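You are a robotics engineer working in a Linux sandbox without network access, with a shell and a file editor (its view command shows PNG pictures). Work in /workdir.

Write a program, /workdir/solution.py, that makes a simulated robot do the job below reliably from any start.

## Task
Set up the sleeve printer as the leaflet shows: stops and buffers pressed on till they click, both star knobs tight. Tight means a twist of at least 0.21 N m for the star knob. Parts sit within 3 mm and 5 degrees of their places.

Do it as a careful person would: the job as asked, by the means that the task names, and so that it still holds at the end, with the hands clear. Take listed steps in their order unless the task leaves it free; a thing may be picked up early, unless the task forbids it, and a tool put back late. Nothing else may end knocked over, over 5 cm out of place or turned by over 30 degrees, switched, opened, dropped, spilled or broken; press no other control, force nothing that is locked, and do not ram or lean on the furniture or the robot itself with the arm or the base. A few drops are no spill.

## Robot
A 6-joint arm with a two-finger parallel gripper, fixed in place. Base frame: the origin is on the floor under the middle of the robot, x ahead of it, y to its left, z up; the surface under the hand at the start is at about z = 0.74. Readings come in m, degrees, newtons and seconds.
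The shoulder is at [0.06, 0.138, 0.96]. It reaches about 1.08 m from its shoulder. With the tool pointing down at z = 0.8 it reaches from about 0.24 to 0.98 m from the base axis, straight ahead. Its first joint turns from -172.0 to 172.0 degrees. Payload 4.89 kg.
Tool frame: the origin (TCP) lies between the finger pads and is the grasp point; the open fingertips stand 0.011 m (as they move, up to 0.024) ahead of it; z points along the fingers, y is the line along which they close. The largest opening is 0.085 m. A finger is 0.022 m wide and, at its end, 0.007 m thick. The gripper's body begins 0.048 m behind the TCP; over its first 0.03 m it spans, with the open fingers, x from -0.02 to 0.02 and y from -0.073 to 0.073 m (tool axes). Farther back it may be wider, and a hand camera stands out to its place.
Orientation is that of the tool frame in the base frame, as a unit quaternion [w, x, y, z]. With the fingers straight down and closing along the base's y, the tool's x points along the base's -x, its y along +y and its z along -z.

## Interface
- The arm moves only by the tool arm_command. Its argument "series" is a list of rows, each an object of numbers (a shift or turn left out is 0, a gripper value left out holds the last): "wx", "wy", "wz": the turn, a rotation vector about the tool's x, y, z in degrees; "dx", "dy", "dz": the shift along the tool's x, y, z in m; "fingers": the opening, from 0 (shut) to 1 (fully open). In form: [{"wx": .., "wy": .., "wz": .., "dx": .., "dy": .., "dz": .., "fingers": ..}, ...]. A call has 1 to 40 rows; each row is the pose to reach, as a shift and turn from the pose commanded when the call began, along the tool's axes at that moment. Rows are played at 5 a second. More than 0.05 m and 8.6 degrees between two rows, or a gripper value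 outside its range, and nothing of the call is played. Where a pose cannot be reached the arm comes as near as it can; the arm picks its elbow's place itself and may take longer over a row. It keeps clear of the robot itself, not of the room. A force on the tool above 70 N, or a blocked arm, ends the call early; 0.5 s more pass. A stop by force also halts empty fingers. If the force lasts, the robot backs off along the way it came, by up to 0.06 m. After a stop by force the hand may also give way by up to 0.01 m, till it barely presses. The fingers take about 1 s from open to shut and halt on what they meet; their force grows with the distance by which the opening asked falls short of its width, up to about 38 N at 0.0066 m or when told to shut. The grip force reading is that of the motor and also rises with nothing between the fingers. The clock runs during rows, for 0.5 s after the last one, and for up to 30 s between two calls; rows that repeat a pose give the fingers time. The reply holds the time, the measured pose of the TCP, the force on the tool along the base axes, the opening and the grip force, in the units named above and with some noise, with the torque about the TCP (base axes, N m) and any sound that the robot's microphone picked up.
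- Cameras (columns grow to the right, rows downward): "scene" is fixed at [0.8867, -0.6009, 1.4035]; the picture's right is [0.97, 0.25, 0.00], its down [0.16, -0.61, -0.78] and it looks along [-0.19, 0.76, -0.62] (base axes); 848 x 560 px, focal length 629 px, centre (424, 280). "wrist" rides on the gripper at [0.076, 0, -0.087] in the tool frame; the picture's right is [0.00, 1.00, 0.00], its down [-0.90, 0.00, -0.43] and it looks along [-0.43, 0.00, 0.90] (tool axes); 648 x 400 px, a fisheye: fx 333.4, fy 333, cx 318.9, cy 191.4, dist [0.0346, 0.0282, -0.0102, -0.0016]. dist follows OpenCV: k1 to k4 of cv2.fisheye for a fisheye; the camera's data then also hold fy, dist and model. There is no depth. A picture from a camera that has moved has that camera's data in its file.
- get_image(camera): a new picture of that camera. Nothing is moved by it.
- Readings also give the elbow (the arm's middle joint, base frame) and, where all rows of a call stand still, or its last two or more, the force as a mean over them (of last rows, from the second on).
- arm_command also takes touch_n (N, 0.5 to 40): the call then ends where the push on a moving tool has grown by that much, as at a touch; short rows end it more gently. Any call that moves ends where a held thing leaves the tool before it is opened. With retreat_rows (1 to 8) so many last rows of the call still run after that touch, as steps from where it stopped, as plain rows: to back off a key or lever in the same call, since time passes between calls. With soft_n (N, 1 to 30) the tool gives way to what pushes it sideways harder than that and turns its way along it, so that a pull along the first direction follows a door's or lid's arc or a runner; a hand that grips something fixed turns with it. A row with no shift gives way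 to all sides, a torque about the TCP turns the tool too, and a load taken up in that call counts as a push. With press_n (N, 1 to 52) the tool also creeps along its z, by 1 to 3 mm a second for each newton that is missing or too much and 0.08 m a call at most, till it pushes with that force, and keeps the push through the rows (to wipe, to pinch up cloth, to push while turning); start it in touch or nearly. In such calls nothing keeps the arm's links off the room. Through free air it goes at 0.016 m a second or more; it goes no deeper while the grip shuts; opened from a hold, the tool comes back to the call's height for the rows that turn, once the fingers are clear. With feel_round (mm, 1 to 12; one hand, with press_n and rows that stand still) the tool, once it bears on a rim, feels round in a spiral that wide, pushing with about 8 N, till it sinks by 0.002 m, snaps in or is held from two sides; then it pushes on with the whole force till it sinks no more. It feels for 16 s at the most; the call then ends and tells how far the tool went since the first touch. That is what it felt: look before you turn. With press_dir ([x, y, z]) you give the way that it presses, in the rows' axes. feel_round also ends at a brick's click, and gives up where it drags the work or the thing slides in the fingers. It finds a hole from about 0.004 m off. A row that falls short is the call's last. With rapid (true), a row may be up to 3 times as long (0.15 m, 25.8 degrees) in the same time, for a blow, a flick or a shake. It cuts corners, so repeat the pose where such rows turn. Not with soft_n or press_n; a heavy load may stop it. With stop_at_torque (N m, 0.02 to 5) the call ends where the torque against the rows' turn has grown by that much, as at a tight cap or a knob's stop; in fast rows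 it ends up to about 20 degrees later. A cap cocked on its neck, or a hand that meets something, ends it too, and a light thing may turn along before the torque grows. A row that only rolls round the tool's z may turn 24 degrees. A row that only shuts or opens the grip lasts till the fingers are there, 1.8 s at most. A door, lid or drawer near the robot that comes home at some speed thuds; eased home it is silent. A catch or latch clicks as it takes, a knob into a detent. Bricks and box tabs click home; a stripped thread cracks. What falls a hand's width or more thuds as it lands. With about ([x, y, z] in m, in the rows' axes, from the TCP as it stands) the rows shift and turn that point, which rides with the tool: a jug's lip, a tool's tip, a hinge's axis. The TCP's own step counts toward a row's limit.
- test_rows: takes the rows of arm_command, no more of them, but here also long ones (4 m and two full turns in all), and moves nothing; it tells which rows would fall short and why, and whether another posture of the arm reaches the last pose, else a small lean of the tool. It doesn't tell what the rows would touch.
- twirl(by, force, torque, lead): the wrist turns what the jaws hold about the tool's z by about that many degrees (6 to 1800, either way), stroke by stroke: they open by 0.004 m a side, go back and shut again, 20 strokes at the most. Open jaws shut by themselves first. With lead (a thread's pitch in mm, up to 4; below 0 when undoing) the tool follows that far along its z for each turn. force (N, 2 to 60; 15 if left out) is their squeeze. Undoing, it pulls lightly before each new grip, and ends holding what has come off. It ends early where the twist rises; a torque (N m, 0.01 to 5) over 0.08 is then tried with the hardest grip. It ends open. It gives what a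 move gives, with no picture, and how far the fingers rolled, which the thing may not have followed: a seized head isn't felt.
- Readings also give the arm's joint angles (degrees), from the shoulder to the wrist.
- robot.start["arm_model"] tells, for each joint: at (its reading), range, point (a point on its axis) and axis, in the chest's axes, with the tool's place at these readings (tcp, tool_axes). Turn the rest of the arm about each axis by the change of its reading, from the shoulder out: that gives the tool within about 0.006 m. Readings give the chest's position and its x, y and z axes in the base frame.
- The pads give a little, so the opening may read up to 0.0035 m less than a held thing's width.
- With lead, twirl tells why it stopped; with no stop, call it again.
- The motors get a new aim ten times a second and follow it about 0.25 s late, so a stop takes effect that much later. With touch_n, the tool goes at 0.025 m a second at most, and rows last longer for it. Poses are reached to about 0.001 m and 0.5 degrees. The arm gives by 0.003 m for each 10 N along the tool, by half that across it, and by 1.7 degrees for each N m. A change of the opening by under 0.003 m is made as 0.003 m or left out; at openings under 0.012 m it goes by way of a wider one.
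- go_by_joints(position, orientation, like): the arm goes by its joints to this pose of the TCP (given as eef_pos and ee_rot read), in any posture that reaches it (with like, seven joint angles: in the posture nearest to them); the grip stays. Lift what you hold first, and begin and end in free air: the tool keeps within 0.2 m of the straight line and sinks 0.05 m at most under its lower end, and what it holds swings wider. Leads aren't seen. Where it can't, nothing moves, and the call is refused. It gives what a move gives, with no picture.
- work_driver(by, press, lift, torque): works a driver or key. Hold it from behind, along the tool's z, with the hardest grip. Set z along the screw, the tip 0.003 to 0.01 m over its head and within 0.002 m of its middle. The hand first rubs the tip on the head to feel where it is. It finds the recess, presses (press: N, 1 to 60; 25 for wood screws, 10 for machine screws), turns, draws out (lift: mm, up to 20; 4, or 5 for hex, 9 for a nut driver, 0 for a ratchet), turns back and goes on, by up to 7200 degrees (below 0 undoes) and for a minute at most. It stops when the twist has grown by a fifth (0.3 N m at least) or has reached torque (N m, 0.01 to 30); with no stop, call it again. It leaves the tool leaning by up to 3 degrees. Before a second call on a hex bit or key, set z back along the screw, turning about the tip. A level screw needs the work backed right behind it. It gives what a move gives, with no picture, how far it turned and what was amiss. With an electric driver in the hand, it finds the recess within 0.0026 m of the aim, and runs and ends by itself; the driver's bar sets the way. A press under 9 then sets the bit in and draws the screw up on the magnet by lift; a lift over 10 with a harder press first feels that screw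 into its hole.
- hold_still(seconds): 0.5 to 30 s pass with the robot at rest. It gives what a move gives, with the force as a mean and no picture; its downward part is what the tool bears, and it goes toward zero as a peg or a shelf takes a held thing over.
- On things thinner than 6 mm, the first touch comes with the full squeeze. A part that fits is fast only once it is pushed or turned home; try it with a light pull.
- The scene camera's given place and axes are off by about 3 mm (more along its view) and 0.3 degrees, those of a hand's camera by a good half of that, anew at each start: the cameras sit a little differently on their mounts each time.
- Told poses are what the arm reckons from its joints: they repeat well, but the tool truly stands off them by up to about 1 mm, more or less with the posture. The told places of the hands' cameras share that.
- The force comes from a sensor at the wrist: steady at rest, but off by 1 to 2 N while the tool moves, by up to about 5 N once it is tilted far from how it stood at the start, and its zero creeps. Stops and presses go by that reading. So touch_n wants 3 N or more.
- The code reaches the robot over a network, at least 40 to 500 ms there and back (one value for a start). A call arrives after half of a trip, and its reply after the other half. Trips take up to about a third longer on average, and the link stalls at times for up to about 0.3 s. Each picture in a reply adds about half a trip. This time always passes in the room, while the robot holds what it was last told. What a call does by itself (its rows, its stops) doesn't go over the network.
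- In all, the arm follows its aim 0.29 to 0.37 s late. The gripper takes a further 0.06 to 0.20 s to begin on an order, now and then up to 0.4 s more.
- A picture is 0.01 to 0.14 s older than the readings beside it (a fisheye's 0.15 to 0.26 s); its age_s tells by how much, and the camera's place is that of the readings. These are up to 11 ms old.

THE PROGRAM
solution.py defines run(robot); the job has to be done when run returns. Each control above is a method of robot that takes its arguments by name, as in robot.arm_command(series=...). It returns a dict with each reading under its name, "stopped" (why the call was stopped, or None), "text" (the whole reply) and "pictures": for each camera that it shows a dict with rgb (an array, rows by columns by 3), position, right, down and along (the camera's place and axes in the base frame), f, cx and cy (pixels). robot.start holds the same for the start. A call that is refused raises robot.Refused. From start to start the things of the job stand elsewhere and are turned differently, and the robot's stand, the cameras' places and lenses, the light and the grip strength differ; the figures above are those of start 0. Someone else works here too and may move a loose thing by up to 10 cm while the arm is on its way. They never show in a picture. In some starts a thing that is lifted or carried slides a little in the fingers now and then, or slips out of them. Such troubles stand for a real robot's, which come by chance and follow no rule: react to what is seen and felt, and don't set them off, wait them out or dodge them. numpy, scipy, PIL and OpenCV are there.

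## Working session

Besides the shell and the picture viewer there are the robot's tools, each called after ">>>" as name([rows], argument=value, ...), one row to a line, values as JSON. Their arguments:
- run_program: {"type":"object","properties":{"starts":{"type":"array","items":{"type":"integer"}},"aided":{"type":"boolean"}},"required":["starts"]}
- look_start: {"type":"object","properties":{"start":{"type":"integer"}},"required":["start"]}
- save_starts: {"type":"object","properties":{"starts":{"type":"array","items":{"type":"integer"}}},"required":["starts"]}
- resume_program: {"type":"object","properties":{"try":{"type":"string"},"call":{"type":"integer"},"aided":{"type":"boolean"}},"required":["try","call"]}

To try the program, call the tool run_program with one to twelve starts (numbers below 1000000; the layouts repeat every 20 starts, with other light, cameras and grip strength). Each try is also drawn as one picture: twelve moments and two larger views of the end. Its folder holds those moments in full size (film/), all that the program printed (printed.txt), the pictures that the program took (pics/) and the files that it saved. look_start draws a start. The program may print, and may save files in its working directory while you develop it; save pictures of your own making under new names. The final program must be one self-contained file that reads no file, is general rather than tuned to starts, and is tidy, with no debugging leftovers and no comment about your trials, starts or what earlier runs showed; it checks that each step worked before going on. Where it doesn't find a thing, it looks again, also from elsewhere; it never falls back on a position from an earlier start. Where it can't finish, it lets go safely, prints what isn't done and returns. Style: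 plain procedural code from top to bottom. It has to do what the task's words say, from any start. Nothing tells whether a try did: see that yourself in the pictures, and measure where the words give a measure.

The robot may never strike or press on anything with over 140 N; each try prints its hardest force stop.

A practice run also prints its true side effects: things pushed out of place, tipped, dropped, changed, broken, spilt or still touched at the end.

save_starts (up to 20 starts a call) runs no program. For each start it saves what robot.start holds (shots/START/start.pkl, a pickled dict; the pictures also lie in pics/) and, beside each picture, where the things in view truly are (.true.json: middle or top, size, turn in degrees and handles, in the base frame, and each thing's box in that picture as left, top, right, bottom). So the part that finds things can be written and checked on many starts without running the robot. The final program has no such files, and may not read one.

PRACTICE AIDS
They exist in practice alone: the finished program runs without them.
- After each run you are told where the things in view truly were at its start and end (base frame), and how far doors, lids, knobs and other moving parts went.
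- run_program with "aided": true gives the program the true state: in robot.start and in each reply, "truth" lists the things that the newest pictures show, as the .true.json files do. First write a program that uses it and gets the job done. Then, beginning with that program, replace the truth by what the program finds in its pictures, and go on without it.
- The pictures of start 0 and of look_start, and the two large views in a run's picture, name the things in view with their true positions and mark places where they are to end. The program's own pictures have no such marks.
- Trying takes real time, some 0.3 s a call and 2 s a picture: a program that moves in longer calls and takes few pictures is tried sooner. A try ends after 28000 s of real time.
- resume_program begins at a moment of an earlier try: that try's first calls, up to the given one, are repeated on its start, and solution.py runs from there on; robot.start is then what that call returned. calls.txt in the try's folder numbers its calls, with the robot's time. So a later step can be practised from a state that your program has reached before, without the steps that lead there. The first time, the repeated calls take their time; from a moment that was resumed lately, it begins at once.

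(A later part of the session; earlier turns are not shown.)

```bash
cd /workdir; cat src/50_motion.py src/55_room.py src/60_looking.py
```

```text
# ---------------------------------------------------------------- the arm

FULL_OPENING = 85.3


def note(reply):
    """Keeps the readings of a reply."""
    w, x, y, z = reply["ee_rot"]
    state["tool"] = pose(np.array(reply["eef_pos"]) * 1000, Rotation.from_quat([x, y, z, w]).as_rotvec(degrees=True))
    state["opening"] = reply["width"] * 1000
    state["clicks"] += "snap" in reply["text"]
    return reply


def told_camera(raw):
    return frame_of(np.array(raw["position"]) * 1000, raw["right"], raw["along"])


def picture_from(raw, camera="wrist"):
    picture = {"smooth": cv2.GaussianBlur(raw["rgb"].astype(np.float32), (0, 0), 0.6), "lens": raw,
               "tool": state["tool"], "opening": state["opening"]}
    if camera == "scene":
        picture.update({"fixed at": told_camera(raw), "grey": grey_in([picture])})
    return picture


def take_picture(camera="wrist"):
    return picture_from(state["robot"].get_image(camera=camera)["pictures"][camera], camera)


def wrist_joints(place, along):
    """Where the wrist's three joints are when the tool is at a place and points along a direction."""
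    last = place - 242 * along
    reach = (last - SHOULDER)[:2]
    across = heading(np.degrees(np.arctan2(reach[1], reach[0]) + np.arccos(min(1.0, 133.4 / norm(reach)))))
    middle = last - 100 * unit(np.cross(along, across))
    return np.array([middle - 133.4 * across, middle, last])


def wrist_axis(place, along):
    _, middle, last = wrist_joints(place, along)
    return unit(last - middle)


def roll_of(tool):
    ahead = wrist_axis(tool[:3, 3], tool[:3, 2])
    return np.degrees(np.arctan2(ahead @ tool[:3, 1], -ahead @ tool[:3, 0]))


def in_reach(tool):
    """Whether the arm gets there unstretched, and without leaning back into its own stand."""
    x, y, z = wrist_joints(tool[:3, 3], tool[:3, 2])[0] - SHOULDER
    stretch = norm([x, y, z])
    if not (185 < stretch < 808 and abs(roll_of(tool)) < 165):
        return False
    upper_arm = np.arcsin(z / stretch) + np.arccos((425 ** 2 + stretch ** 2 - 392 ** 2) / (2 * 425 * stretch))
    return np.degrees(upper_arm) < np.interp(np.degrees(np.arctan2(y, x)), (10, 35, 60), (118, 102, 95))


def way_between(start, end, step=40.0):
    """Poses from one to the other: eased at both ends, clear of the stand, never past the wrist's stop."""
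    rolls = roll_of(start), roll_of(end)
    swing = angle_between(start[:3, 2], end[:3, 2]) + abs(rolls[1] - rolls[0])
    swing += angle_between(*(wrist_axis(tool[:3, 3], tool[:3, 2]) for tool in (start, end)))
    count = int(np.ceil(1.3 * max(norm(end[:3, 3] - start[:3, 3]) / step, swing / (step / 6), 0.5)))
    nearest = min(480, *(norm((tool[:3, 3] - SHOULDER)[:2]) for tool in (start, end)))
    way = []
    for share in np.arange(1, count + 1) / count:
        share -= 0.3 * np.sin(2 * np.pi * share) / (2 * np.pi)
        between = start + (end - start) * share
        outward, along = (between[:3, 3] - SHOULDER) * [1, 1, 0], unit(between[:3, 2])
        place = between[:3, 3] + unit(outward) * max(0, nearest - norm(outward))
        roll = rolls[0] + (rolls[1] - rolls[0]) * share
        way.append(frame_of(place, -wrist_axis(place, along), along) @ pose(turn=UP * roll))
    return way


def row_of(change, opening=None):
    values = np.r_[change[:3, 3] / 1000, turn_of(change)]
    row = dict(zip(("dx", "dy", "dz", "wx", "wy", "wz"), values.tolist()))
    if opening is not None:
        row["fingers"] = float(np.clip(opening / FULL_OPENING, 0, 1))
    return row


def command(changes, opening=None, **options):
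    """Plays changes of the tool's pose, given along the tool's own axes."""
    return note(state["robot"].arm_command(series=[row_of(change, opening) for change in changes], **options))


def follow(way, opening=None):
    """Goes through the poses and comes to rest. Tells whether nothing stopped the arm."""
    steps = []
    for before, after in zip([state["tool"]] + way, way):
        change = inv(before) @ after
        count = int(max(norm(change[:3, 3]) / 43, norm(turn_of(change)) / 7)) + 1
        steps += [before @ pose(change[:3, 3] * i / count, turn_of(change) * i / count) for i in range(1, count + 1)]
    while steps:
        part, steps = steps[:18], steps[18:]
        part += [] if steps else part[-1:] * 2
        stopped = command([inv(state["tool"]) @ tool for tool in part], opening)["stopped"]
        off = inv(state["tool"]) @ part[-1]
        if stopped or norm(off[:3, 3]) > 6 or norm(turn_of(off)) > 1.5:
            return False
    return True


def shift_by(shift, step=15.0, opening=None, **options):
    """Moves straight, along the base's axes, and keeps the tool's direction as it is."""
    count = int(np.clip(np.ceil(norm(shift) / step), 1, 38))
    along = np.asarray(shift) @ state["tool"][:3, :3]
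    return command([pose(along * min(i / count, 1)) for i in range(1, count + 3)], opening, **options)


def set_opening(opening):
    return command([pose()] * 3, opening)


def settle_at(tool, point=(0, 0, 0), tolerance=0.3, turn_tolerance=0.6):
    """Brings a point of the tool close to where it is at the given pose, sideways and in turn.

    The arm leaves out corrections that are finer than its smallest step, so each one is made
    by way of a short detour, until the reading is good."""
    for attempt in range(14):
        turn = turn_of(tool @ inv(state["tool"]))
        shift = placed(tool, point) - placed(state["tool"], point)
        askew = abs(turn[2]) > turn_tolerance or norm(turn[:2]) > 0.5
        slack = 1 + attempt / 10
        if norm(shift) > 30 or norm(turn) > 6:
            return False
        if not askew and norm(shift[:2]) < tolerance * slack and abs(shift[2]) < 1.5:
            return True
        turn = turn * (np.abs(turn) > [0.3, 0.3, turn_tolerance])
        shift, turn = (v - np.clip(v, -limit, limit) / 2 for v, limit in ((shift, 0.5), (turn, 0.25)))
        side = heading(137.5 * attempt) * (2.2 + 0.37 * (attempt % 4))
        swing = UP * (abs(turn[2]) > 0) * (1.1 + 0.17 * (attempt % 5)) * (-1) ** attempt
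        about = placed(state["tool"], point)
        detour, goal = (inv(state["tool"]) @ moved(state["tool"], shift + side * far, turn + swing * far, about)
                        for far in (1, 0))
        if command([detour, goal, goal, goal])["stopped"]:
            return False
    return norm(shift) < 2


# ---------------------------------------------------------------- keeping clear

@functools.lru_cache
def hand_points(opening):
    """Points on the hand, and the room that each needs: least at the fingertips."""
    solids = hand_solids(opening)
    points = np.concatenate([surface_of([solid], 6 if solid[1].min() < 8 else 15) for solid in solids])
    points = points[distance_to(solids, points) > -1]
    return points, 1 + 0.05 * (finger_reach(opening) - points[:, 2])


def load_points():
    """Points on the part that is held, in the tool's frame."""
    load = state["load"]
    return placed(load["in hand"], surface_of(SHAPES[load["kind"]]["solids"], 25)) if load else np.zeros((0, 3))


def slack_at(tools, opening, solids):
    """For each pose of the tool: how much more room than they need the points of hand and wrist have."""
    points, needs = hand_points(round(opening))
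    points = placed(tools, points)
    joints = np.array([wrist_joints(tool[:3, 3], tool[:3, 2]) for tool in tools])
    return np.hstack([np.minimum(distance_to(solids, points), points[..., 2] - state["table"]) - needs,
                      distance_to(solids, joints, 110) - 80])


def raised(tool, points=None):
    """The pose lifted until the hand and its load pass over everything but the leaflet,
    and drawn in as far as the arm needs for that."""
    points = np.vstack([hand_points(0)[0], load_points()]) if points is None else points
    tool = moved(tool, UP * max(0, state["table"] + 118 - placed(tool, points)[:, 2].min()))
    stretch = wrist_joints(tool[:3, 3], tool[:3, 2])[0] - SHOULDER
    return moved(tool, -unit(stretch * [1, 1, 0]) * max(0, norm(stretch) - 804) * 1.1)


def way_across(start, end):
    """The way between two raised poses, with a detour if the leaflet stands in it."""
    body = np.vstack([hand_points(0)[0], load_points()])
    leaflets = things_of("leaflet")
    away = sum((unit(leaflet["pose"][:3, 2] * [1, 1, 0]) for leaflet in leaflets), np.zeros(3))
    ways = []
    for pull, rise in ((0, 0), (60, 0), (120, 0), (60, 80), (180, 0), (120, 100), (0, 190)):
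        stations = [start, end]
        if pull or rise:
            stations[1:1] = [moved(tool, away * pull + UP * rise) for tool in stations]
        way = np.array([raised(tool, body) for leg in zip(stations, stations[1:]) for tool in way_between(*leg)])
        room = slack_at(way, FULL_OPENING, solids_of(leaflets)).min(axis=1)
        room = np.minimum(room, distance_to(solids_of(leaflets), placed(way, body)).min(axis=1))
        ways.append((room.min() - 100 * (not all(in_reach(tool) for tool in way[:-1])), list(way)))
        if ways[-1][0] >= min(10, room[-1] - 1):
            return ways[-1][1]
    return max(ways, key=lambda way: way[0])[1]


def rise():
    lift = raised(state["tool"])[:3, 3] - state["tool"][:3, 3]
    return lift[2] < 3 or not shift_by(lift, 20)["stopped"]


def travel(goal, opening=None):
    """Goes up, across and, feeling its way, down to a pose. Tells whether the tool got there."""
    if not (rise() and follow(way_across(state["tool"], raised(goal)), opening)):
        return False
    down = goal[:3, 3] - state["tool"][:3, 3]
    if down[2] < -3 and shift_by(down, 8, touch_n=7)["stopped"]:
        return False
    return norm(goal[:3, 3] - state["tool"][:3, 3]) < 6


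# ---------------------------------------------------------------- looking

def view_of(target, azimuth, distance, lean=0.0):
    """The tool's pose from which the wrist camera sees the target in the middle of its picture.
    The camera stands toward the azimuth from the target; a lean brings it lower."""
    tool = frame_of((0, 0, 0), heading(azimuth), -UP) @ pose(turn=(0, -lean, 0))
    return moved(tool, target - placed(tool @ state["mount"], UP * distance))


def pictures_from(tools):
    """Takes a picture from each of the poses that the arm can reach with room to spare."""
    solids = solids_of(state["things"])
    return [take_picture() for tool in tools
            if in_reach(tool) and slack_at(tool[None], FULL_OPENING, solids).min() > 5 and travel(tool, FULL_OPENING)]


def look_around(spot, distance, count, things=()):
    """Pictures of a spot from directions well apart, in which these things don't hide it."""
    choices = list(itertools.product(range(0, 360, 20), (0, 15, -15, 30, -35, -55)))
    tools = np.array([view_of(spot, azimuth, distance, lean) for azimuth, lean in choices])
    rolls = np.array([roll_of(tool) for tool in tools])
    costs = np.abs(choices)[:, 1] / 15 + np.abs(rolls) / 150
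    costs += 100 * (slack_at(tools, FULL_OPENING, solids_of(state["things"])).min(axis=1) <= 5)
    for i, tool in enumerate(tools):
        costs[i] += 100 * (not in_reach(tool))
        costs[i] += 10 * hidden({"tool": tool, "opening": FULL_OPENING}, spot[None], things)[0]
    sights = unit((tools @ state["mount"])[:, :3, 3] - spot)
    chosen = []
    for _ in range(count):
        chosen.append(costs.argmin())
        costs += 10 * np.maximum(0, 1 - norm(sights - sights[chosen[-1]], axis=1) / 0.75)
    order = np.sign(rolls[chosen].mean() - roll_of(state["tool"])) or 1
    return pictures_from(tools[sorted(set(chosen), key=lambda i: order * rolls[i])])


def calibrate(base, pictures):
    """Fits the wrist camera's mount and the base's pose together to the five coloured discs."""
    found = []
    for picture in pictures:
        alone = fit(base, [picture], (5, 5, 5, 0, 0, 1), (8, 4, 2), DISCS)
        found.append(find_edges(picture, DISCS, alone["pose"], others_than(base) + [alone], 1.5))
    mount = state["mount"]

    def errors(change):
        state["mount"] = mount @ pose(change[:3], change[3:6])
        frame = moved(base["pose"], change[6:9], change[9:])
        return np.concatenate([misfit(picture, points, normals, frame)
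                               for picture, (points, normals, _) in zip(pictures, found)] + [change * 0.02])

    change = np.zeros(12)
    for scale in (4, 0.4):
        change = least_squares(errors, change, loss="cauchy", f_scale=scale).x
    base["pose"] = moved(base["pose"], change[6:9], change[9:])
    state["table"] = base["pose"][2, 3]
    return np.median(np.abs(errors(change)[:-12]))


def calibration_pictures(base):
    middle = placed(base["pose"], UP * DECK)
    inward = np.degrees(np.arctan2(*(SHOULDER - middle)[1::-1]))
    views = [(-135, 0), (-135, -35), (-45, 20), (-45, -30), (45, 20), (45, -30), (135, 0), (135, -35)]
    return pictures_from([view_of(placed(base["pose"], (60 * (-1) ** (i % 3), 0, DECK)), inward + azimuth, 260, lean)
                          for i, (azimuth, lean) in enumerate(views)])


def sweep(variant):
    """Pictures of the whole table from above; each variant takes them from other places."""
    side, out = heading(120 * variant)[:2] * (variant > 0)
    spots = [(azimuth, SHOULDER + heading(azimuth) * (720 - 1.5 * azimuth + 70 * out))
             for azimuth in np.arange(-22, 91, 14) + 5 * side]
    if state["tool"][1, 3] > 300:
        spots.reverse()
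    return pictures_from([view_of(np.r_[spot[:2], state["table"]], azimuth - 90, 440, -20) for azimuth, spot in spots])


def find_leaflet():
    if missing("leaflet"):
        find("leaflet", [take_picture("scene")])


def find_base():
    """Finds the leaflet and the base, and calibrates the wrist camera. Gives the pictures taken."""
    for variant in range(4):
        find_leaflet()
        pictures = sweep(variant)
        find_leaflet()
        state["grey"] = grey_in(pictures)
        find("base", pictures)
        for base in things_of("base"):
            close = calibration_pictures(base)
            calibrate(base, close)
            if calibrate(base, close + pictures) < 0.6:
                state["base"] = base
                return pictures + close
            state["things"] = others_than(base)
    raise Unfinished("the printer's base was not found")


def survey(pictures=None):
    """Lists anew all the parts that lie loose, and looks closer where one is missing."""
    state.update(surveys=state["surveys"] + 1, stale=False)
    if pictures is None:
        pictures = sweep(state["surveys"]) + look_around(middle_of(state["base"]), 330, 2)
    state["things"] = [thing for thing in state["things"] if thing["kind"] in FURNITURE or "seat" in thing]
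    for kind in ("screen", "bed", "pack", "squeegee", "board"):
        guesses = find(kind, pictures)
    for board in (things_of("board") + guesses)[:1]:
        pictures += look_around(middle_of(board), 330, 3, things_of("leaflet"))
    doubtful = {kind: find(kind, pictures) for kind in NUMBERS if kind != "leaflet"}
    known = solids_of(thing for thing in state["things"] if thing["kind"] != "leaflet")
    for kind, guesses in doubtful.items():
        for guess in guesses[:3]:
            if missing(kind) and gap_below(guess) > -8 and distance_to(known, middle_of(guess)[None], 200)[0] < 200:
                pictures += look_around(middle_of(guess), 300, 2, state["things"])
                again = find(kind, pictures)
                state["things"] += [thing for thing in again[:1] if missing(kind) and credible(thing, 1.1)]


def levelled(part):
    """A small part set flat on its ground if it is nearly so; a round one is spun so that its y is level."""
    frame, model = part["pose"], SHAPES[part["kind"]]
    grounds = ground_under(placed(frame, surface_of(model["solids"][:1], 8) * [0.9, 0.9, 0]), others_than(part))
    if model["size"][0] < 50 and tilt_of(frame) < 5 and np.ptp(grounds) < 1 and abs(frame[2, 3] - grounds[0]) < 2:
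        return frame_of(middle_of(part) - UP * model["size"][2] / 2, np.cross(frame[:3, 1], UP), UP)
    if model["alike"] < 60 and 1 < tilt_of(frame) < 179:
        return frame_of(frame[:3, 3], UP, frame[:3, 2])
    return frame


def refitted(part, views, afresh=False):
    """The part fitted to the views; afresh, it is also tried in its other ways of lying."""
    kind, things = part["kind"], state["things"]
    state["things"] = others_than(part)
    guesses = [judged({"kind": kind, "pose": home_in(kind, part["pose"][None], views, 3)}, views)]
    if afresh and not (credible(guesses[0]) and tilt_of(guesses[0]["pose"]) < 5):
        guesses += filter(None, [identify(kind, middle_of(part), [view[0] for view in views])])
    best = max(guesses, key=lambda guess: guess["score"])
    best.update(credible=credible(best, 0.9) and norm(middle_of(best) - middle_of(part)) < 25, pose=levelled(best))
    state["things"] = things
    return best


def hole_end_down(plug, pictures):
    """The plug's pose, turned end for end if its hole shows at the other end."""
    frame, middle = plug["pose"], middle_of(plug)
    if 45 < tilt_of(frame) < 135:
        azimuth = np.degrees(np.arctan2(frame[1, 2], frame[0, 2]))
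        pictures = pictures + pictures_from([view_of(middle, azimuth + turn, 220, 22) for turn in (0, 180)])
    ends = [frame, moved(frame, turn=frame[:3, 1] * 180, about=middle)]
    signs = [0.0, 0.0]
    for (i, end), picture in itertools.product(enumerate(ends), pictures):
        facing = -end[:3, 2] @ unit(camera_of(picture)[:3, 3] - middle)
        rings = [placed(end, np.c_[circle(radius), np.zeros(24)]) for radius in (1.5, 5.5)]
        if facing > 0.35 and not hidden(picture, rings[1][::3] - end[:3, 2], others_than(plug)).any():
            hole, face = (np.log(sampled(picture["smooth"], pixels(picture, ring)[None]).sum(-1) + 20) for ring in rings)
            signs[i] += facing ** 2 * (np.abs(hole - np.median(face)).mean() - 1.5 * np.abs(face - np.median(face)).mean() - 0.02)
    return ends[int(signs[1] > signs[0] + 0.01)]


def measure(part):
    """Fits a part to new pictures from close by. Tells whether it still is where it was.
    The parts around it are refitted too, and the list is marked stale if one of them has gone."""
    size = SHAPES[part["kind"]]["size"]
    views = prepared(look_around(middle_of(part), 220 + size[0] / 4, 3, others_than(part)))
    seen = refitted(part, views, afresh=size[0] < 50) if len(views) > 1 else {"credible": False}
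    if not seen["credible"]:
        return False
    keeps_end = part["kind"] not in PLUGS or seen["pose"][:3, 2] @ part["pose"][:3, 2] > 0
    part["pose"] = seen["pose"] @ (pose() if keeps_end else pose(UP * size[2], (0, 180, 0)))
    if part["kind"] in PLUGS:
        part["pose"] = hole_end_down(part, [view[0] for view in views])
    for other in others_than(part):
        middle = middle_of(other)[None]
        near = [view for view in views if norm(camera_of(view[0])[:3, 3] - middle) < 320
                and sampled(view[2], pixels(view[0], middle)[None]) > 0.9 and not hidden(view[0], middle, others_than(other))[0]]
        if len(near) > 1 and other["kind"] not in FURNITURE and "seat" not in other:
            seen = refitted(other, near)
            if seen["credible"] and support(seen) > 1.2:
                other["pose"] = seen["pose"]
            elif support(seen) < 0.8 and seen["count"] > 30:
                state["stale"] = True
    return True
```

```bash
cd /workdir; cat src/70_grips.py
```

```text
# ---------------------------------------------------------------- choosing a grip

def plug_faces(height):
    return [(pose(), 18, 0, height, 0), (pose((0, 7, height / 2), (90, 0, 0)), height, 6, 14, 12)]


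# For each kind, the pairs of faces to grip: a frame midway between their lower edges with y across
# them, the width between them, their half length and height, and a penalty. The bed and the
# screen are held off their middles, so that the camera sees one of their holes.
FACES = {
    "bed": [(pose((-48, 0, 0)), 56, 40, 18, 0)],
    "stop": plug_faces(19),
    "buffer": plug_faces(20),
    "screen": [(pose((35 * side, 62.5, 1), UP * 90 * (1 + side)), 25, 40, 21, 0) for side in (-1, 1)],
    "plate": [(pose(), 24, 22, 9, 0), (pose(turn=UP * 90), 44, 12, 9, 2)],
    "knob": [(pose(UP * 10), 30.6, 8.5, 14, 0), (pose(UP * 10, UP * 90), 34, 0, 14, 4)],
    "pack": [(pose(), 44, 70, 20, 0)],
    "squeegee": [(pose(UP * 50), 17, 44, 28, 0), (pose((0, 3, 39), (90, 0, 0)), 78, 44, 6, 6)],
}


@functools.lru_cache
def grips_on(kind):
    """The ways to hold a kind of part, the best first: cost, the tool's pose in its frame, width."""
    grips = []
    leans = sorted({*range(-180, 180, 15), -22, -8, 8, 22})
    for frame, width, half, height, penalty in FACES[kind]:
        face = np.array(list(itertools.product(np.linspace(-half, half, 1 + int(half)), [0], np.arange(0.5, height))))
        offsets = (0, 3.5, -3.5, 7, -7) if half < 20 else np.linspace(-0.7, 0.7, 7) * half
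        levels = [level for level in (-1, 1.5, 3, 4.5, 6.5, 8.5, 10.5, 12.5, 15, 18) if level < height - 2]
        for lean, offset, level in itertools.product(leans, offsets, levels):
            tips = pose((offset, 0, level), (0, 180 + lean, 0))
            across, _, ahead = placed(inv(tips), face).T
            covered = np.clip(-ahead / 2 - 0.25, 0, 1) * (np.abs(across) < 10.5) * (ahead > -37)
            held = covered.sum() / np.sum(np.abs(face[:, 0]) < 10.5)
            if held > 0.25:
                cost = penalty + 10 * max(0, 1 - held) + 3 * abs(offset) / (half + 10)
                grips.append((cost, frame @ tips @ pose(-UP * finger_reach(width)), width))
    return sorted(grips, key=lambda grip: grip[0])


def crowding(slack):
    """A cost for each row of slacks, which grows as they near zero and is huge below."""
    return np.exp(-np.maximum(slack, -3) / 1.5).sum(axis=1) / 20 + 1e3 * (slack.min(axis=1) < -0.5)


def wariness(tools):
    """A cost for each pose of the tool, which is high near those at which a grip has failed."""
    costs = np.zeros(len(tools))
    for miss in state["misses"]:
        apart = norm(tools[:, :3, 3] - miss[:3, 3], axis=1) + 30 * norm(tools[:, :3, 2] - miss[:3, 2], axis=1)
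        costs += 5 * np.exp(-(apart + 30 * norm(np.cross(tools[:, :3, 1], miss[:3, 1]), axis=1)) / 10)
    return costs


def best_of(frames, hold, width, part):
    """Of the poses of a part, the one at which a hold suits the arm and the surroundings best.
    Gives the cost, the pose and how wide the fingers are to open there."""
    best = np.inf, None, None
    tools = frames @ hold
    leans = np.degrees(np.arccos(np.clip(-tools[:, 2, 2], -1, 1)))
    usable = [i for i in np.flatnonzero((leans < 53) & (np.abs(tools[:, 2, 1]) < 0.45))
              if in_reach(tools[i]) and in_reach(moved(tools[i], UP * 40))]
    if not usable:
        return best
    tools, solids = tools[usable], solids_of(others_than(part))
    costs = leans[usable] / 8 + 15 * np.abs(tools[:, 2, 1]) + [abs(roll_of(tool)) / 150 for tool in tools]
    costs += crowding(slack_at(tools, width, solids)) + wariness(tools)
    for opening in (min(width + 12, FULL_OPENING), width + 6) if costs.min() < 1e3 else ():
        points, needs = hand_points(round(opening))
        own = distance_to(SHAPES[part["kind"]]["solids"], placed(hold, points)) - needs
        total = costs + crowding(own[None]) + crowding(slack_at(tools, opening, solids))
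        if total.min() < min(best[0], 1e3):
            best = total.min(), frames[usable[total.argmin()]], opening
    return best


def alike_poses(frame, kind):
    return frame @ pose(turn=UP * np.arange(0, 360, SHAPES[kind]["alike"])[:, None])


def standing_over(height, part):
    """The solids, but for the part's, that rise clearly above a height."""
    return [(frame, half, radius) for frame, half, radius in solids_of(others_than(part))
            if frame[2, 3] + np.abs(frame[2, :3]) @ half > height + 2]


def free_spots(part):
    """The roomiest level places on the base and the board."""
    size, spots, rooms = SHAPES[part["kind"]]["size"][0], [], []
    for ground in things_of("base") + things_of("board"):
        length, width, height = SHAPES[ground["kind"]]["size"]
        grid = np.mgrid[40 - length / 2:length / 2 - 40:10, 40 - width / 2:width / 2 - 40:10, height:height + 1]
        grid = placed(ground["pose"], grid.reshape(3, -1).T)
        spots += list(grid)
        room = distance_to(standing_over(grid[:, 2].max(), part), grid + UP * 5, 55 + size / 2)
        rooms += list(room - size / 2 - norm(grid - middle_of(part), axis=1) / 40)
    chosen = []
    for i in np.argsort(rooms)[::-1]:
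        if rooms[i] > 5 and len(chosen) < 4 and all(norm(spots[i] - spot) > 50 for spot in chosen):
            chosen.append(spots[i])
    return chosen


def upright_rests(part):
    """Poses at which a part can be put down: a small one on a free spot, a large one where it lay."""
    if SHAPES[part["kind"]]["size"][0] > 50:
        return alike_poses(state["homes"].get(part["kind"], part["pose"]), part["kind"])
    return np.array([pose(spot, UP * turn) for spot in free_spots(part) for turn in range(0, 360, 30)])


def lying_rests(part, tip, spins, width):
    """Poses on a free spot, tipped over by a rotation vector and spun about the part's axis, with
    room for a grip of this width that leans by 45 degrees and so can give the part a quarter turn."""
    size, solids, rests = SHAPES[part["kind"]]["size"], solids_of(others_than(part)), []
    level = abs(turned(pose(turn=tip), size)[2]) / 2
    for spot, turn in itertools.product(free_spots(part), range(0, 360, 30)):
        middle = pose(spot + UP * level, UP * turn)
        tool = middle @ pose(turn=(0, 225, 0)) @ pose(-UP * (finger_reach(width) + 4), (0, 0, 180))
        if in_reach(tool) and slack_at(tool[None], width + 6, solids).min() > 0:
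            rests += [middle @ pose(turn=tip) @ pose(-UP * size[2] / 2, UP * spin) for spin in spins]
    return np.array(rests)


def stages_of(part):
    """The sets of poses by way of which a part can get to its seat, the one nearest to it first."""
    yield upright_rests(part)
    if part["kind"] == "squeegee":
        yield lying_rests(part, (0, 90, 0), (0, 180), 17)
        yield lying_rests(part, (90, 0, 0), (0, 180), 78)
    elif part["kind"] in PLUGS + ("knob",):
        yield lying_rests(part, (0, 90, 0), (0, 90, 180, 270), SHAPES[part["kind"]]["size"][0])


def plan_move(part, targets):
    """The best grip that takes a part from where it is to one of the target poses, or None."""
    sources = alike_poses(part["pose"], part["kind"])
    plan, limit = None, 45
    for cost, hold, width in grips_on(part["kind"]) if len(targets) else []:
        if cost > limit - 2:
            break
        first, source, opening = best_of(sources, hold, width, part)
        if cost + first < limit:
            second, target, _ = best_of(targets, hold, width, part)
            if cost + first + second < limit:
                limit = cost + first + second
                plan = {"source": source, "hold": hold, "width": width, "opening": opening, "target": target}
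    return plan


def plan_drag(part):
    """The tool's pose with the shut fingertips on a part, and the straight shift that gains it most room."""
    others, middle = others_than(part), middle_of(part)
    points = placed(part["pose"], surface_of(SHAPES[part["kind"]]["solids"], 6))
    aside = norm((points - middle)[:, :2], axis=1)
    standing = standing_over(points[(2 * aside + points[:, 2]).argmin(), 2], part)
    floor = ground_under(middle[None], others)[0]
    top = points[(aside + 1e3 * (points[:, 2] < middle[2] + 3)).argmin()].copy()
    top[2] = points[norm((points - top)[:, :2], axis=1) < 10, 2].max()
    headings = [heading(turn_of(state["base"]["pose"])[2] + turn) for turn in range(0, 360, 15)]
    tools = [frame_of(top + UP * (1 + lean / 5), along, -UP) @ pose(turn=(0, lean, 0)) @ pose(-UP * finger_reach(0))
             for lean in (0, 25) for along in headings[::2]]
    plan, most = None, 0
    for along in headings:
        shifts = along * np.arange(0, 140, 5)[:, None]
        rooms = distance_to(standing, points + shifts[:, None], 35).min(axis=1)
        borne = (ground_under(points + shifts[:, None], others) > floor - 2).mean(axis=1)
        free = np.cumprod((rooms > min(rooms[0], 0) - 1.5) & (borne > borne[0] - 0.1))
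        gains = (rooms - rooms[0] - norm(shifts, axis=1) / 15) * free
        for tool in tools if gains.max() > max(3, most) else []:
            way = pose(shifts[:gains.argmax() + 1]) @ tool
            slack = slack_at(way, 0, solids_of(others)).min(axis=1)
            reached = gains[:len(way)] * np.cumprod((slack > -0.5) & [in_reach(step) for step in way])
            cost = angle_between(tool[:3, 2], -UP) / 5 + abs(roll_of(tool)) / 100 + max(0, 5 - slack[0]) / 2
            merit = reached.max() / (1 + (cost + wariness(way[:1])[0]) / 5)
            if reached.max() > 3 and merit > most:
                plan, most = (tool, shifts[reached.argmax()]), merit
    return plan
```

```bash
cd /workdir; cat src/80_handling.py src/90_job.py
```

```text
# ---------------------------------------------------------------- handling parts

# For each kind: how far above its seat it is lined up, and how far above its seat it comes
# to rest before it is pressed or screwed home.
ENTRIES = {"bed": (22, 0), "stop": (34, 1.5), "buffer": (34, 1.5), "screen": (56, 0), "plate": (35, 0),
           "knob": (26, 7.5), "pack": (19, 0), "squeegee": (31, 0)}


def up_along_pads(tool):
    return unit(UP - tool[:3, 1] * tool[2, 1])


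def downward():
    return (-UP @ state["tool"][:3, :3]).tolist()


def reach_for(part, tool, opening):
    """Brings the open fingers round a part. Tells whether it was still there and nothing was in the way."""
    up = up_along_pads(tool)
    above = moved(tool, up * 40)
    if not (travel(above, opening) and settle_at(above, tolerance=0.6)):
        return False
    seen = fit(part, [take_picture()], (2, 2, 0, 0, 0, 2), (5, 3, 1.5))
    if seen["share"] < 0.4 or norm(middle_of(seen) - middle_of(part)) > 2.5:
        return False
    shift_by(-up * ((state["tool"] - tool)[:3, 3] @ up), 3, touch_n=5)
    return (state["tool"] - tool)[:3, 3] @ up < 2.5


def seen_in_hand(part, picture, frame, freedom, reaches=(4, 2, 1.5)):
    """Fits the held part; its freedom is given along the pads, across them and upward.
    Gives the share of its edges that fit and its place in the hand."""
    across, up = state["tool"][:3, 1], up_along_pads(state["tool"])
    axes = np.column_stack([np.cross(across, up), across, up])
    seen = fit({**part, "pose": frame}, [picture], freedom, reaches, axes=axes, others=others_than(part))
    return seen["share"], inv(state["tool"]) @ seen["pose"]


def pick(part, plan):
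    """Grips a part as planned. Tells whether it is held."""
    part["pose"], width = plan["source"], plan["width"]
    tool = plan["source"] @ plan["hold"]
    if not reach_for(part, tool, plan["opening"]):
        return False
    command([pose()] * 5, width - 3 if part["kind"] == "pack" else 0)
    if not width - 4.5 < state["opening"] < width + 2:
        set_opening(plan["opening"])
        return False
    # The pads centre the part and square it up; the rest stays as it was measured.
    off = inv(state["tool"]) @ tool
    part["pose"] = state["tool"] @ pose(off[:3, 3] * [1, 0, 1], turn_of(off) * [0, 1, 0]) @ inv(plan["hold"])
    part.update({"in hand": inv(state["tool"]) @ part["pose"], "width": width, "gripped at": state["opening"],
                 "first seen": seen_in_hand(part, take_picture(), part["pose"], (1, 0.5, 1, 0.3, 1, 0.3))})
    part["first in hand"] = part["in hand"]
    state.update(load=part, things=others_than(part))
    return not shift_by(UP * 30, 5)["stopped"]


def holding():
    return state["load"] is not None and -2.2 < state["opening"] - state["load"]["gripped at"] < 3.5


def follow_slide(part):
    """Looks whether the held part has sunk or swung between the pads, and notes where it now is."""
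    picture, up = take_picture(), up_along_pads(state["tool"])
    former, first = part["first seen"]
    fits = []
    for drop in range(0, 13, 3):
        start = moved(state["tool"] @ first, -up * drop)
        share, now = seen_in_hand(part, picture, start, (0, 0.5, 3, 0, 0, 0))
        fits.append((share - drop / 100, share, now))
        if is_large(part["kind"]):
            share, now = seen_in_hand(part, picture, start, (1, 0.5, 3, 0, 3, 0), (10, 5, 3, 1.5))
            fits.append((share - drop / 100 - 0.07, share, now))
    _, share, now = max(fits, key=lambda one: one[0])
    slide = now @ inv(first)
    slide[1, 3] = 0
    if share > 0.55 * former and turned(state["tool"], (now - first)[:3, 3]) @ up < 1:
        part["in hand"] = slide @ part["first in hand"]


def height_over(target):
    return (state["tool"] @ state["load"]["in hand"])[2, 3] - target[2, 3]


def line_up(part, target, height):
    """Brings the held part to a height over the target. Tells whether it is there, truly held."""
    turn_tolerance = min(1.0, 25 / SHAPES[part["kind"]]["size"][0])
    for _ in range(3):
        aimed = part["in hand"]
        tool = moved(target, UP * height) @ inv(aimed)
        near = norm((tool - state["tool"])[:3, 3]) < 20 and norm(turn_of(tool @ inv(state["tool"]))) < 12
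        there = follow([tool]) if near else travel(tool)
        if not (there and holding() and settle_at(tool, aimed[:3, 3], 0.25, turn_tolerance)):
            return False
        follow_slide(part)
        before, now = state["tool"] @ aimed, state["tool"] @ part["in hand"]
        if norm((now - before)[:2, 3]) < 0.4 and norm(turn_of(now @ inv(before))) < 0.5:
            return True
        if best_of(target[None], inv(part["in hand"]), part["width"], part)[1] is None:
            return False
    return False


def let_go(part, frame):
    """Opens the fingers as far as there is room, and lists the part at this pose."""
    opening = best_of(frame[None], inv(part["in hand"]), part["width"], part)[2]
    set_opening(opening or part["width"] + 6)
    part["pose"] = frame
    state.update(load=None, things=others_than(part) + [part])
    shift_by(UP * 30, 6)


def insert(part, seat):
    """Lowers the held part onto its seat and lets go. Tells whether it went on."""
    entry, rest = ENTRIES[part["kind"]]
    if not line_up(part, seat, entry):
        return False
    shift_by(-UP * (height_over(seat) - rest + 3), 2, touch_n=5)
    if holding() and height_over(seat) > rest + 3.5:
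        command([pose()] * 5, press_n=9, feel_round=3, press_dir=downward())
    if not holding() or height_over(seat) > rest + 5:
        return False
    let_go(part, moved(seat, UP * rest * (part["kind"] == "knob")))
    return True


def put_down(part, rest):
    """Sets the held part down at a resting pose and lets go."""
    tool = moved(rest, UP * (31 if part["kind"] == "squeegee" else 14)) @ inv(part["in hand"])
    if holding() and travel(tool):
        settle_at(tool, part["in hand"][:3, 3], 0.5)
        shift_by(-UP * (height_over(rest) + 1.5), 2, touch_n=4)
    let_go(part, moved(rest, UP * holding() * max(0, height_over(rest) - 3)))


def put_aside(part, source):
    """Gets rid of a part that would not go on, so that it can be gripped anew."""
    rests = upright_rests(part)
    rest = best_of(rests, inv(part["in hand"]), part["width"], part)[1] if len(rests) else None
    put_down(part, source if rest is None else rest)


def drag(part):
    """Slides a part that the fingers cannot get round to a roomier place."""
    tool, shift = plan_drag(part) or (None, None)
    if tool is not None and travel(moved(tool, UP * 10), 0):
        state["misses"].append(tool)
        shift_by(-UP * 16, 2, touch_n=4)
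        shift_by(shift, 4, press_n=16 if part["kind"] == "screen" else 6, press_dir=downward())
        shift_by(UP * 20, 5)
        part["pose"] = moved(part["pose"], shift)


def move(part, seat):
    """Takes a part to its seat, or else to a place from which it can go there with the next grip."""
    kind = part["kind"]
    if ground_under(middle_of(part)[None], things_of("base"))[0] == state["table"] and tilt_of(part["pose"]) < 15:
        state["homes"][kind] = part["pose"]
    direct = (tilt_of(part["pose"]) < 25 or kind == "squeegee") and plan_move(part, alike_poses(seat, kind))
    plan = direct or next(filter(None, (plan_move(part, rests) for rests in stages_of(part))), None)
    if not plan:
        drag(part)
    elif not pick(part, plan):
        state["misses"].append(plan["source"] @ plan["hold"])
        if state["load"]:
            put_down(part, plan["source"])
    elif not direct:
        put_down(part, plan["target"])
    elif not insert(part, plan["target"]):
        state["misses"].append(plan["target"] @ plan["hold"])
        put_aside(part, plan["source"])


def press_home(plug, seat):
    """Presses on a plug with the shut fingertips until it clicks. Tells whether it did."""
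    hold = pose(UP * (SHAPES[plug["kind"]]["size"][2] + finger_reach(0) + 3), (0, 180, 0))
    tools = alike_poses(seat, plug["kind"]) @ hold
    costs = crowding(slack_at(tools, 0, solids_of(others_than(plug)))) + [abs(roll_of(tool)) / 50 for tool in tools]
    above = moved(tools[costs.argmin()], UP * 6)
    if travel(above, 0) and settle_at(above, tolerance=0.6, turn_tolerance=2):
        shift_by(-UP * 11, 2, touch_n=5)
        for force in (20, 35, 52, 52):
            if state["clicks"] == 0:
                command([pose()] * 15, press_n=force)
        shift_by(UP * 15, 5)
    return state["clicks"] > 0


def tighten(knob, seat):
    """Screws a knob down on its stud. Tells whether the twist rose to well over what is asked."""
    hold = pose(UP * (11.5 + finger_reach(30.6)), (0, 180, 0))
    upright = frame_of(np.r_[seat[:2, 3], knob["pose"][2, 3]], knob["pose"][:3, 0], UP)
    _, frame, opening = best_of(alike_poses(upright, "knob"), hold, 30.6, knob)
    if frame is None or not reach_for(knob, frame @ hold, opening):
        return False
    for _ in range(5):
        reply = note(state["robot"].twirl(by=1800, lead=1.25, torque=0.36))
        if reply["stopped"]:
            break
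    shift_by(UP * 30, 6)
    knob["pose"] = frame_of(seat[:3, 3], state["tool"][:3, 0], UP)
    return "twist" in str(reply["stopped"])


# ---------------------------------------------------------------- the job

# The leaflet's steps: each part's kind and its seat in the base's frame.
STEPS = ([("bed", (0, 38, DECK))] + [("stop", (*pin, DECK)) for pin in STOP_PINS]
         + [("buffer", (*pin, DECK)) for pin in BUFFER_PINS] + [("screen", (0, 38, HINGE_TOP))]
         + [("plate", (*stud, HINGE_TOP + 22)) for stud in STUDS]
         + [("knob", (*stud, HINGE_TOP + 31)) for stud in STUDS]
         + [("pack", (*CRADLE, DECK)), ("squeegee", (*SLOT, DECK + 2.2))])


def sits_on(part, seat, rest=0.0):
    """Whether a part is on its seat, at most so far above it."""
    model = SHAPES[part["kind"]]
    x, y, z = placed(inv(seat), middle_of(part)) - UP * model["size"][2] / 2
    turn = min(angle_between(frame[:3, 0], part["pose"][:3, 0]) for frame in alike_poses(seat, part["kind"]))
    square = max(turn, tilt_of(part["pose"])) < 3.5 if model["alike"] >= 180 else tilt_of(part["pose"]) < 8
    return square and np.hypot(x, y) < 2.4 and -2.5 < z < rest + 2


def locate(kind, seat):
    """The loose part of this kind that is nearest to the seat, freshly measured."""
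    for _ in range(4):
        loose = [part for part in things_of(kind) if "seat" not in part]
        part = min(loose, key=lambda part: norm(middle_of(part) - seat[:3, 3]), default=None)
        if part and measure(part) and (not state["stale"] or sits_on(part, seat, ENTRIES[kind][1])):
            return part
        survey()
    raise Unfinished(f"no loose {kind} was found")


def install(kind, place):
    """Carries out one step and checks it."""
    state["clicks"], state["misses"], tight = 0, [], False
    for _ in range(12):
        seat = state["base"]["pose"] @ pose(place)
        part = locate(kind, seat)
        if not sits_on(part, seat, ENTRIES[kind][1]):
            state["clicks"], tight = 0, False
            move(part, seat)
        elif kind == "knob" and not (tight and sits_on(part, seat)):
            tight = tighten(part, seat)
        elif kind not in PLUGS or state["clicks"] or press_home(part, seat):
            part["seat"] = place
            return
    raise Unfinished(f"the {kind} would not go on")


def begin(robot):
    state.clear()
    state.update(robot=robot, things=[], load=None, homes={}, clicks=0, surveys=-1, stale=False, table=TABLE,
                 chance=np.random.default_rng(0))
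    note(robot.start)
    state["mount"] = inv(state["tool"]) @ told_camera(robot.start["pictures"]["wrist"])
    state["grey"] = None


def run(robot):
    begin(robot)
    steps = list(STEPS)
    try:
        survey(find_base())
        while steps:
            install(*steps[0])
            steps.pop(0)
        print("The printer is set up.")
    except (Unfinished, robot.Refused) as trouble:
        print(f"Stopped because {trouble}. Not done:", ", ".join(kind for kind, _ in steps))
        if state["load"]:
            put_aside(state["load"], state["load"]["pose"])
    rise()
    if in_reach(moved(state["tool"], UP * 80)):
        shift_by(UP * 80)
```

```bash
cd /workdir; ls dev runs | head -150; cat dev/gu.sh dev/lg.sh dev/odd.sh dev/trace.py dev/drop.py dev/replay.py
```

```text
dev:
aid.py
att.py
cal.py
cal003.pkl
dragtest.py
drop.py
edit.py
env.py
exp1.py
exp2.py
exp3.py
fit0.py
geo1.py
geo2.py
geo3.py
geo4.py
geo5.py
geo6.py
geo7.py
gu.sh
layouts.pkl
lg.sh
lib0.py
mklay.py
odd.sh
old_calibrate.py
ref.pkl
replay.py
show.py
survey.py
t1.py
t10.py
t11.py
t12.py
t13.py
t14.py
t15.py
t16.py
t17.py
t18.py
t19.py
t2.py
t3.py
t4.py
t5.py
t6.py
t7.py
t8.py
t9.py
trace.py
truth.py

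runs:
002_start0
003_start0
004_start11
005_start11
006_start2
007_start0
007_start11
008_start0
008_start1
008_start10
008_start11
008_start12
008_start14
008_start15
008_start2
008_start4
008_start5
008_start8
008_start9
009_start16
009_start17
009_start18
009_start27
010_start11
010_start14
010_start2
011_start2
012_start11
012_start14
012_start2
013_start2
014_start2
015_start0
015_start1
015_start10
015_start12
015_start15
015_start16
015_start17
015_start5
015_start6
015_start7
015_start8
015_start9
016_start23
016_start24
016_start33
016_start38
016_start39
016_start41
016_start45
016_start52
017_start11
017_start24
017_start38
018_start42
018_start43
018_start44
018_start47
018_start49
018_start51
018_start53
018_start54
018_start58
018_start59
019_start60
019_start61
019_start62
019_start63
019_start64
019_start65
019_start66
019_start68
019_start70
019_start72
#!/bin/sh
# gu.sh RUN kind: the story of the (first) step of this kind that was given up
awk -v k="$2" '/install ====/{n=0} {L[n++]=$0} /GAVE UP/{ if(index($0,k)){for(i=0;i<n;i++) print L[i]; exit} n=0}' /workdir/runs/$1/log.txt | grep -v -E "refitted|put_down|slide|stopped in row [0-9]+: the force on the tool changed|let_go|plan_move none" | sed -E 's/ +/ /g; s/^ ?([0-9]+) [0-9]+ /\1 /; s/ \| strokes.*//; s/> arm_command //; s/ T \[[^]]*\]//' | cut -c1-${W:-125}
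#!/bin/sh
# lg.sh RUN [from-call] [to-call]: short log
awk -v a=${2:-0} -v b=${3:-99999} '$1+0>=a && $1+0<=b' /workdir/runs/$1/log.txt | grep -v -E "refitted [a-z]+ views . ok True sup 1\.[5-9]|insert True|press_home True|press_n.: (20|35)|sits_on True|stopped in row [0-9]+: the force on the tool changed" | sed -E 's/ +/ /g' | cut -c1-${W:-170}
#!/bin/sh
for d in $(ls -d /workdir/runs/$1_start* | sort -V); do echo "== $(basename $d) $(tail -1 $d/log.txt)"
grep -E "FAILED|False|SLIDE|STALE|feel_round|survey|plan_move none|Error|heard: [^s]|heard: s[^n]|settle_at|left the tool|blocked|falls short|fell short|press_n.: 52" $d/log.txt | grep -v -E "refitted|^ +5[0-9] .*survey missing \[\]" | sed -E "s/ +/ /g; s/> arm_command //; s/\{.press_n.: 9, .feel_round.: 3\}/FEEL/; s/ T \[[^]]*\]//; s/the tool went since the first touch/went/; s/\| stopped in row .: /:/" | cut -c1-${W:-135}; done


# ---- dev trace (not in the final program)
import pickle, time, traceback
np.set_printoptions(suppress=True, precision=1, linewidth=200)
NAMES = {'printer base':'base','printing bed':'bed','orange screen':'screen','clamp plate':'plate','small squeegee':'squeegee','blank sleeve pack':'pack','register stop':'stop','rubber buffer':'buffer','star knob':'knob','press parts board':'board'}
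DEV=dict(n=0,t=0,truth=[],meta=[],label='',depth=0,log=open('log.txt','w'),reply=None)
def pp(T): return f"{T[:3,3].round(1)}{turn_of(T).round(1)}"
def log(*a): print(f"{DEV['n']:4d} {DEV['t']:5.0f}",' '*DEV['depth']+' '.join(map(str,a)),file=DEV['log'],flush=True)
def snap(t): return {k:v for k,v in t.items() if k in('kind','pose','in hand','first in hand','seat','first seen')}
class Proxy:
    def __init__(s,r): s.r=r; s.start=r.start; s.Refused=r.Refused
    def __getattr__(s,name):
        def call(**k):
            r=getattr(s.r,name)(**k); DEV['n']+=1; DEV['t']=r.get('t',DEV['t'])
            if name=='get_image':
                DEV['truth']=r.get('truth',[]); raw=r['pictures'][k['camera']]
                DEV['meta'].append(dict(n=DEV['n'],camera=k['camera'],label=DEV['label'],tool=state['tool'],opening=state['opening'],mount=state['mount'],grey=state['grey'],table=state['table'],lens={a:b for a,b in raw.items() if a!='rgb'},things=[snap(t) for t in state['things']],load=state['load'] and snap(state['load']),truth=DEV['truth']))
            else:
                DEV['reply']=r
                extra=[l for l in r['text'].split('\n') if not l.startswith(('t:','eef_pos','joint','elbow','chest','ee_rot','wrist_torque','width','grip_force','force','mean force','truth'))]
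                if r['stopped'] or 'heard' in r['text'] or name!='arm_command' or 'press_n' in k:
                    log('  >',name,{a:b for a,b in k.items() if a not in('series','press_dir')},'z',r['eef_pos'][2],'F',r['force'],'T',r['wrist_torque'],'w',r['width'],' | '.join(e for e in extra if not e.startswith('stops so'))[:260])
            return r
        return call
def vs_truth(part,frame=None):
    p=dict(part,pose=part['pose'] if frame is None else frame); m=middle_of(p)
    c=[t for t in DEV['truth'] if NAMES.get(t['name'])==part['kind']]
    if not c: return ''
    t=min(c,key=lambda t:norm(np.array(t['centre'])*1000-m)); a=SHAPES[part['kind']]['alike']
    dy=(np.degrees(np.arctan2(p['pose'][1,0],p['pose'][0,0]))-t['yaw']+a/2)%a-a/2
    return f"err {m-np.array(t['centre'])*1000}"+(f" yaw {dy:.1f}" if a>15 else '')+f" tilt {tilt_of(p['pose']):.1f}/{t['tilt']}"
def wrap(name,after,label=False):
    f=globals()[name]
    def g(*a,**k):
        old=DEV['label']; n0=DEV['n']; t0=time.process_time()
        if label: DEV['label']=name+' '+(a[0]['kind'] if a and isinstance(a[0],dict) else '')
        DEV['depth']+=1
        try: r=f(*a,**k)
        finally: DEV['depth']-=1; DEV['label']=old
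        s=after(r,DEV['n']-n0,*a,**k)
        if s: log(name,s,f"({time.process_time()-t0:.0f}s)" if time.process_time()-t0>6 else '')
        return r
    globals()[name]=g
def in_base(T): return pp(inv(state['base']['pose'])@T)
def _plan(r,n,part,targets):
    if not r: return 'none'
    G=r['hold']; lean=lambda F:angle_between((F@G)[:3,2],-UP)
    return f"tip {placed(G,UP*finger_reach(r['width']))} w {r['width']} open {r['opening']} lean {lean(r['source']):.0f}/{lean(r['target']):.0f} roll {roll_of(r['source']@G):.0f}/{roll_of(r['target']@G):.0f} to {placed(inv(state['base']['pose']),r['target'][:3,3])}"
wrap('calibrate',lambda r,n,b,p:f"{r:.2f} {len(p)} mount {pp(state['mount'])} base {pp(b['pose'])}")
wrap('survey',lambda r,n,*a:f"missing {[k for k in NUMBERS if missing(k)]}",True)
wrap('find_base',lambda r,n:'',True)
wrap('refitted',lambda r,n,p,v,afresh=None:(afresh is not None or not r['credible']) and f"{'' if afresh is not None else '  other '}{p['kind']} views {len(v)} ok {r['credible']} sup {support(r):.2f} share {r['share']:.2f} n {r['count']} col {r['colour']:.2f} moved {norm(middle_of(r)-middle_of(p)):.1f}")
wrap('measure',lambda r,n,p:f"{p['kind']} {r} {middle_of(p)} tilt {tilt_of(p['pose']):.1f} {vs_truth(p)}"+(' STALE' if state['stale'] else ''),True)
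wrap('plan_move',_plan)
wrap('travel',lambda r,n,g,o=None:not r and f"FAILED goal {pp(g)} at {pp(state['tool'])}")
wrap('settle_at',lambda r,n,*a,**k:(not r or n>8) and f"{r} after {n}")
wrap('reach_for',lambda r,n,p,t,o:not r and f"FAILED {pp(inv(t)@state['tool'])} {vs_truth(p)}",True)
wrap('pick',lambda r,n,p,pl:f"{r} w {state['opening']:.1f} F {DEV['reply']['force']} "+(f"off {pp(p['in hand']@pl['hold'])} first {p['first seen'][0]:.2f}" if state['load'] else ''),True)
wrap('follow_slide',lambda r,n,p:'',True)
_fs=follow_slide
def follow_slide(p):
    a=p['in hand']; _fs(p); r=True; d=p['in hand']@inv(a); sh=(p['in hand']-a)[:3,3]
    log('slide' if norm(sh)<1.5 and norm(turn_of(d))<.5 and r else 'SLIDE',p['kind'],r,sh,f"{turn_of(d)[1]:.1f}",vs_truth(p,state['tool']@p['in hand'])); return r
wrap('let_go',lambda r,n,p,f:'')
_let=let_go
def let_go(part,frame):
    log('let_go at',pp(inv(frame)@state['tool']@part['in hand']),'F',DEV['reply']['force']); return _let(part,frame)
wrap('insert',lambda r,n,p,s:str(r)+('' if r else ' '+pp(inv(s)@state['tool']@p['in hand'])))
wrap('put_down',lambda r,n,p,s:'done')
wrap('press_home',lambda r,n,p,s:str(r))
wrap('tighten',lambda r,n,p,s:str(r),True)
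wrap('sits_on',lambda r,n,p,s,rest=0:norm(p['pose'][:3,3]-s[:3,3])<15 and f"{r} {pp(inv(s)@p['pose'])}")
wrap('install',lambda r,n,k,p:f"======== {k} done")
_run=run
def run(robot):
    t0=time.time()
    try: _run(Proxy(robot))
    except Exception: log(traceback.format_exc()); print('CRASH',traceback.format_exc()[-300:])
    finally:
        log('end; real',round(time.time()-t0),'cpu',round(time.process_time())); pickle.dump(DEV['meta'],open('meta.pkl','wb'))

# ---- dev: let parts fall on purpose, to try out the recovery
_command=command; DROP={}
def command(changes,opening=None,**o):
    L=state['load']
    if L and not DROP:
        DROP['rng']=np.random.default_rng(int(abs(state['mount'][0,3])*1e4)); DROP['kinds']=list(DROP_KINDS)
    if L and L['kind'] in DROP['kinds'] and 'first seen' in L and opening is None and 'touch_n' not in o and 'press_n' not in o and holding():
        g=DROP['rng']; L.setdefault('at',int(g.choice([0,1,1,2,2,2,3]))); L['calls']=L.get('calls',-1)+1
        if L['calls']>=L['at']:
            DROP['kinds'].remove(L['kind']); k=int(g.integers(len(changes)//2 if L['at']<2 else 0,len(changes)))
            rows=[row_of(c,L['width']+10 if i>=k else None) for i,c in enumerate((list(changes)+[changes[-1]]*3)[:k+3])]
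            note(state['robot'].arm_command(series=rows)); log('DROP',L['kind'],L['at'],k,len(changes),pp(inv(state['base']['pose'])@state['tool']))
            _command([pose()]*3,L['width']+10); r=_command([pose()]*3,0); return dict(r,stopped='dropped')
    return _command(changes,opening,**o)
_let2=let_go
def let_go(part,frame):
    part.pop('at',0); part.pop('calls',0); return _let2(part,frame)
_inst=install
def install(kind,place):
    try: _inst(kind,place)
    except Unfinished as e:
        log('GAVE UP',e); print('gave up',e)
        if kind in('bed','screen'): raise
        for p in things_of(kind):
            if 'seat' not in p and len([q for q in things_of(kind) if 'seat' not in q])==1: p['seat']=0
DROP_KINDS=['bed','stop','buffer','screen','plate','knob','pack','squeegee','squeegee']
exec(open('/workdir/dev/env.py').read())
def load_run(name):
    d=glob.glob(f'/workdir/runs/{name}')[0]; M=pickle.load(open(d+'/meta.pkl','rb')); files=sorted(f for f in glob.glob(d+'/pics/*.png') if not f.split('/')[-1].startswith('000'))
    files.sort(key=lambda f:int(f.split('/')[-1].split('_')[0]))
    assert len(files)==len(M),(len(files),len(M))
    for m,f in zip(M,files): m['file']=f
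    return M
def pic(m):
    state['tool']=m['tool']; state['opening']=m['opening']
    return picture_from(dict(m['lens'],rgb=cv2.imread(m['file'])[:,:,::-1]),m['camera'])
def enter(m):
    state.update(things=[dict(t) for t in m['things']],mount=m['mount'].copy(),table=m['table'],grey=m['grey'],chance=np.random.default_rng(0),load=None,homes={},stale=False,misses=[])
    if things_of('base'): state['base']=things_of('base')[0]
def true_things(m): return from_truth(m['truth'])
```

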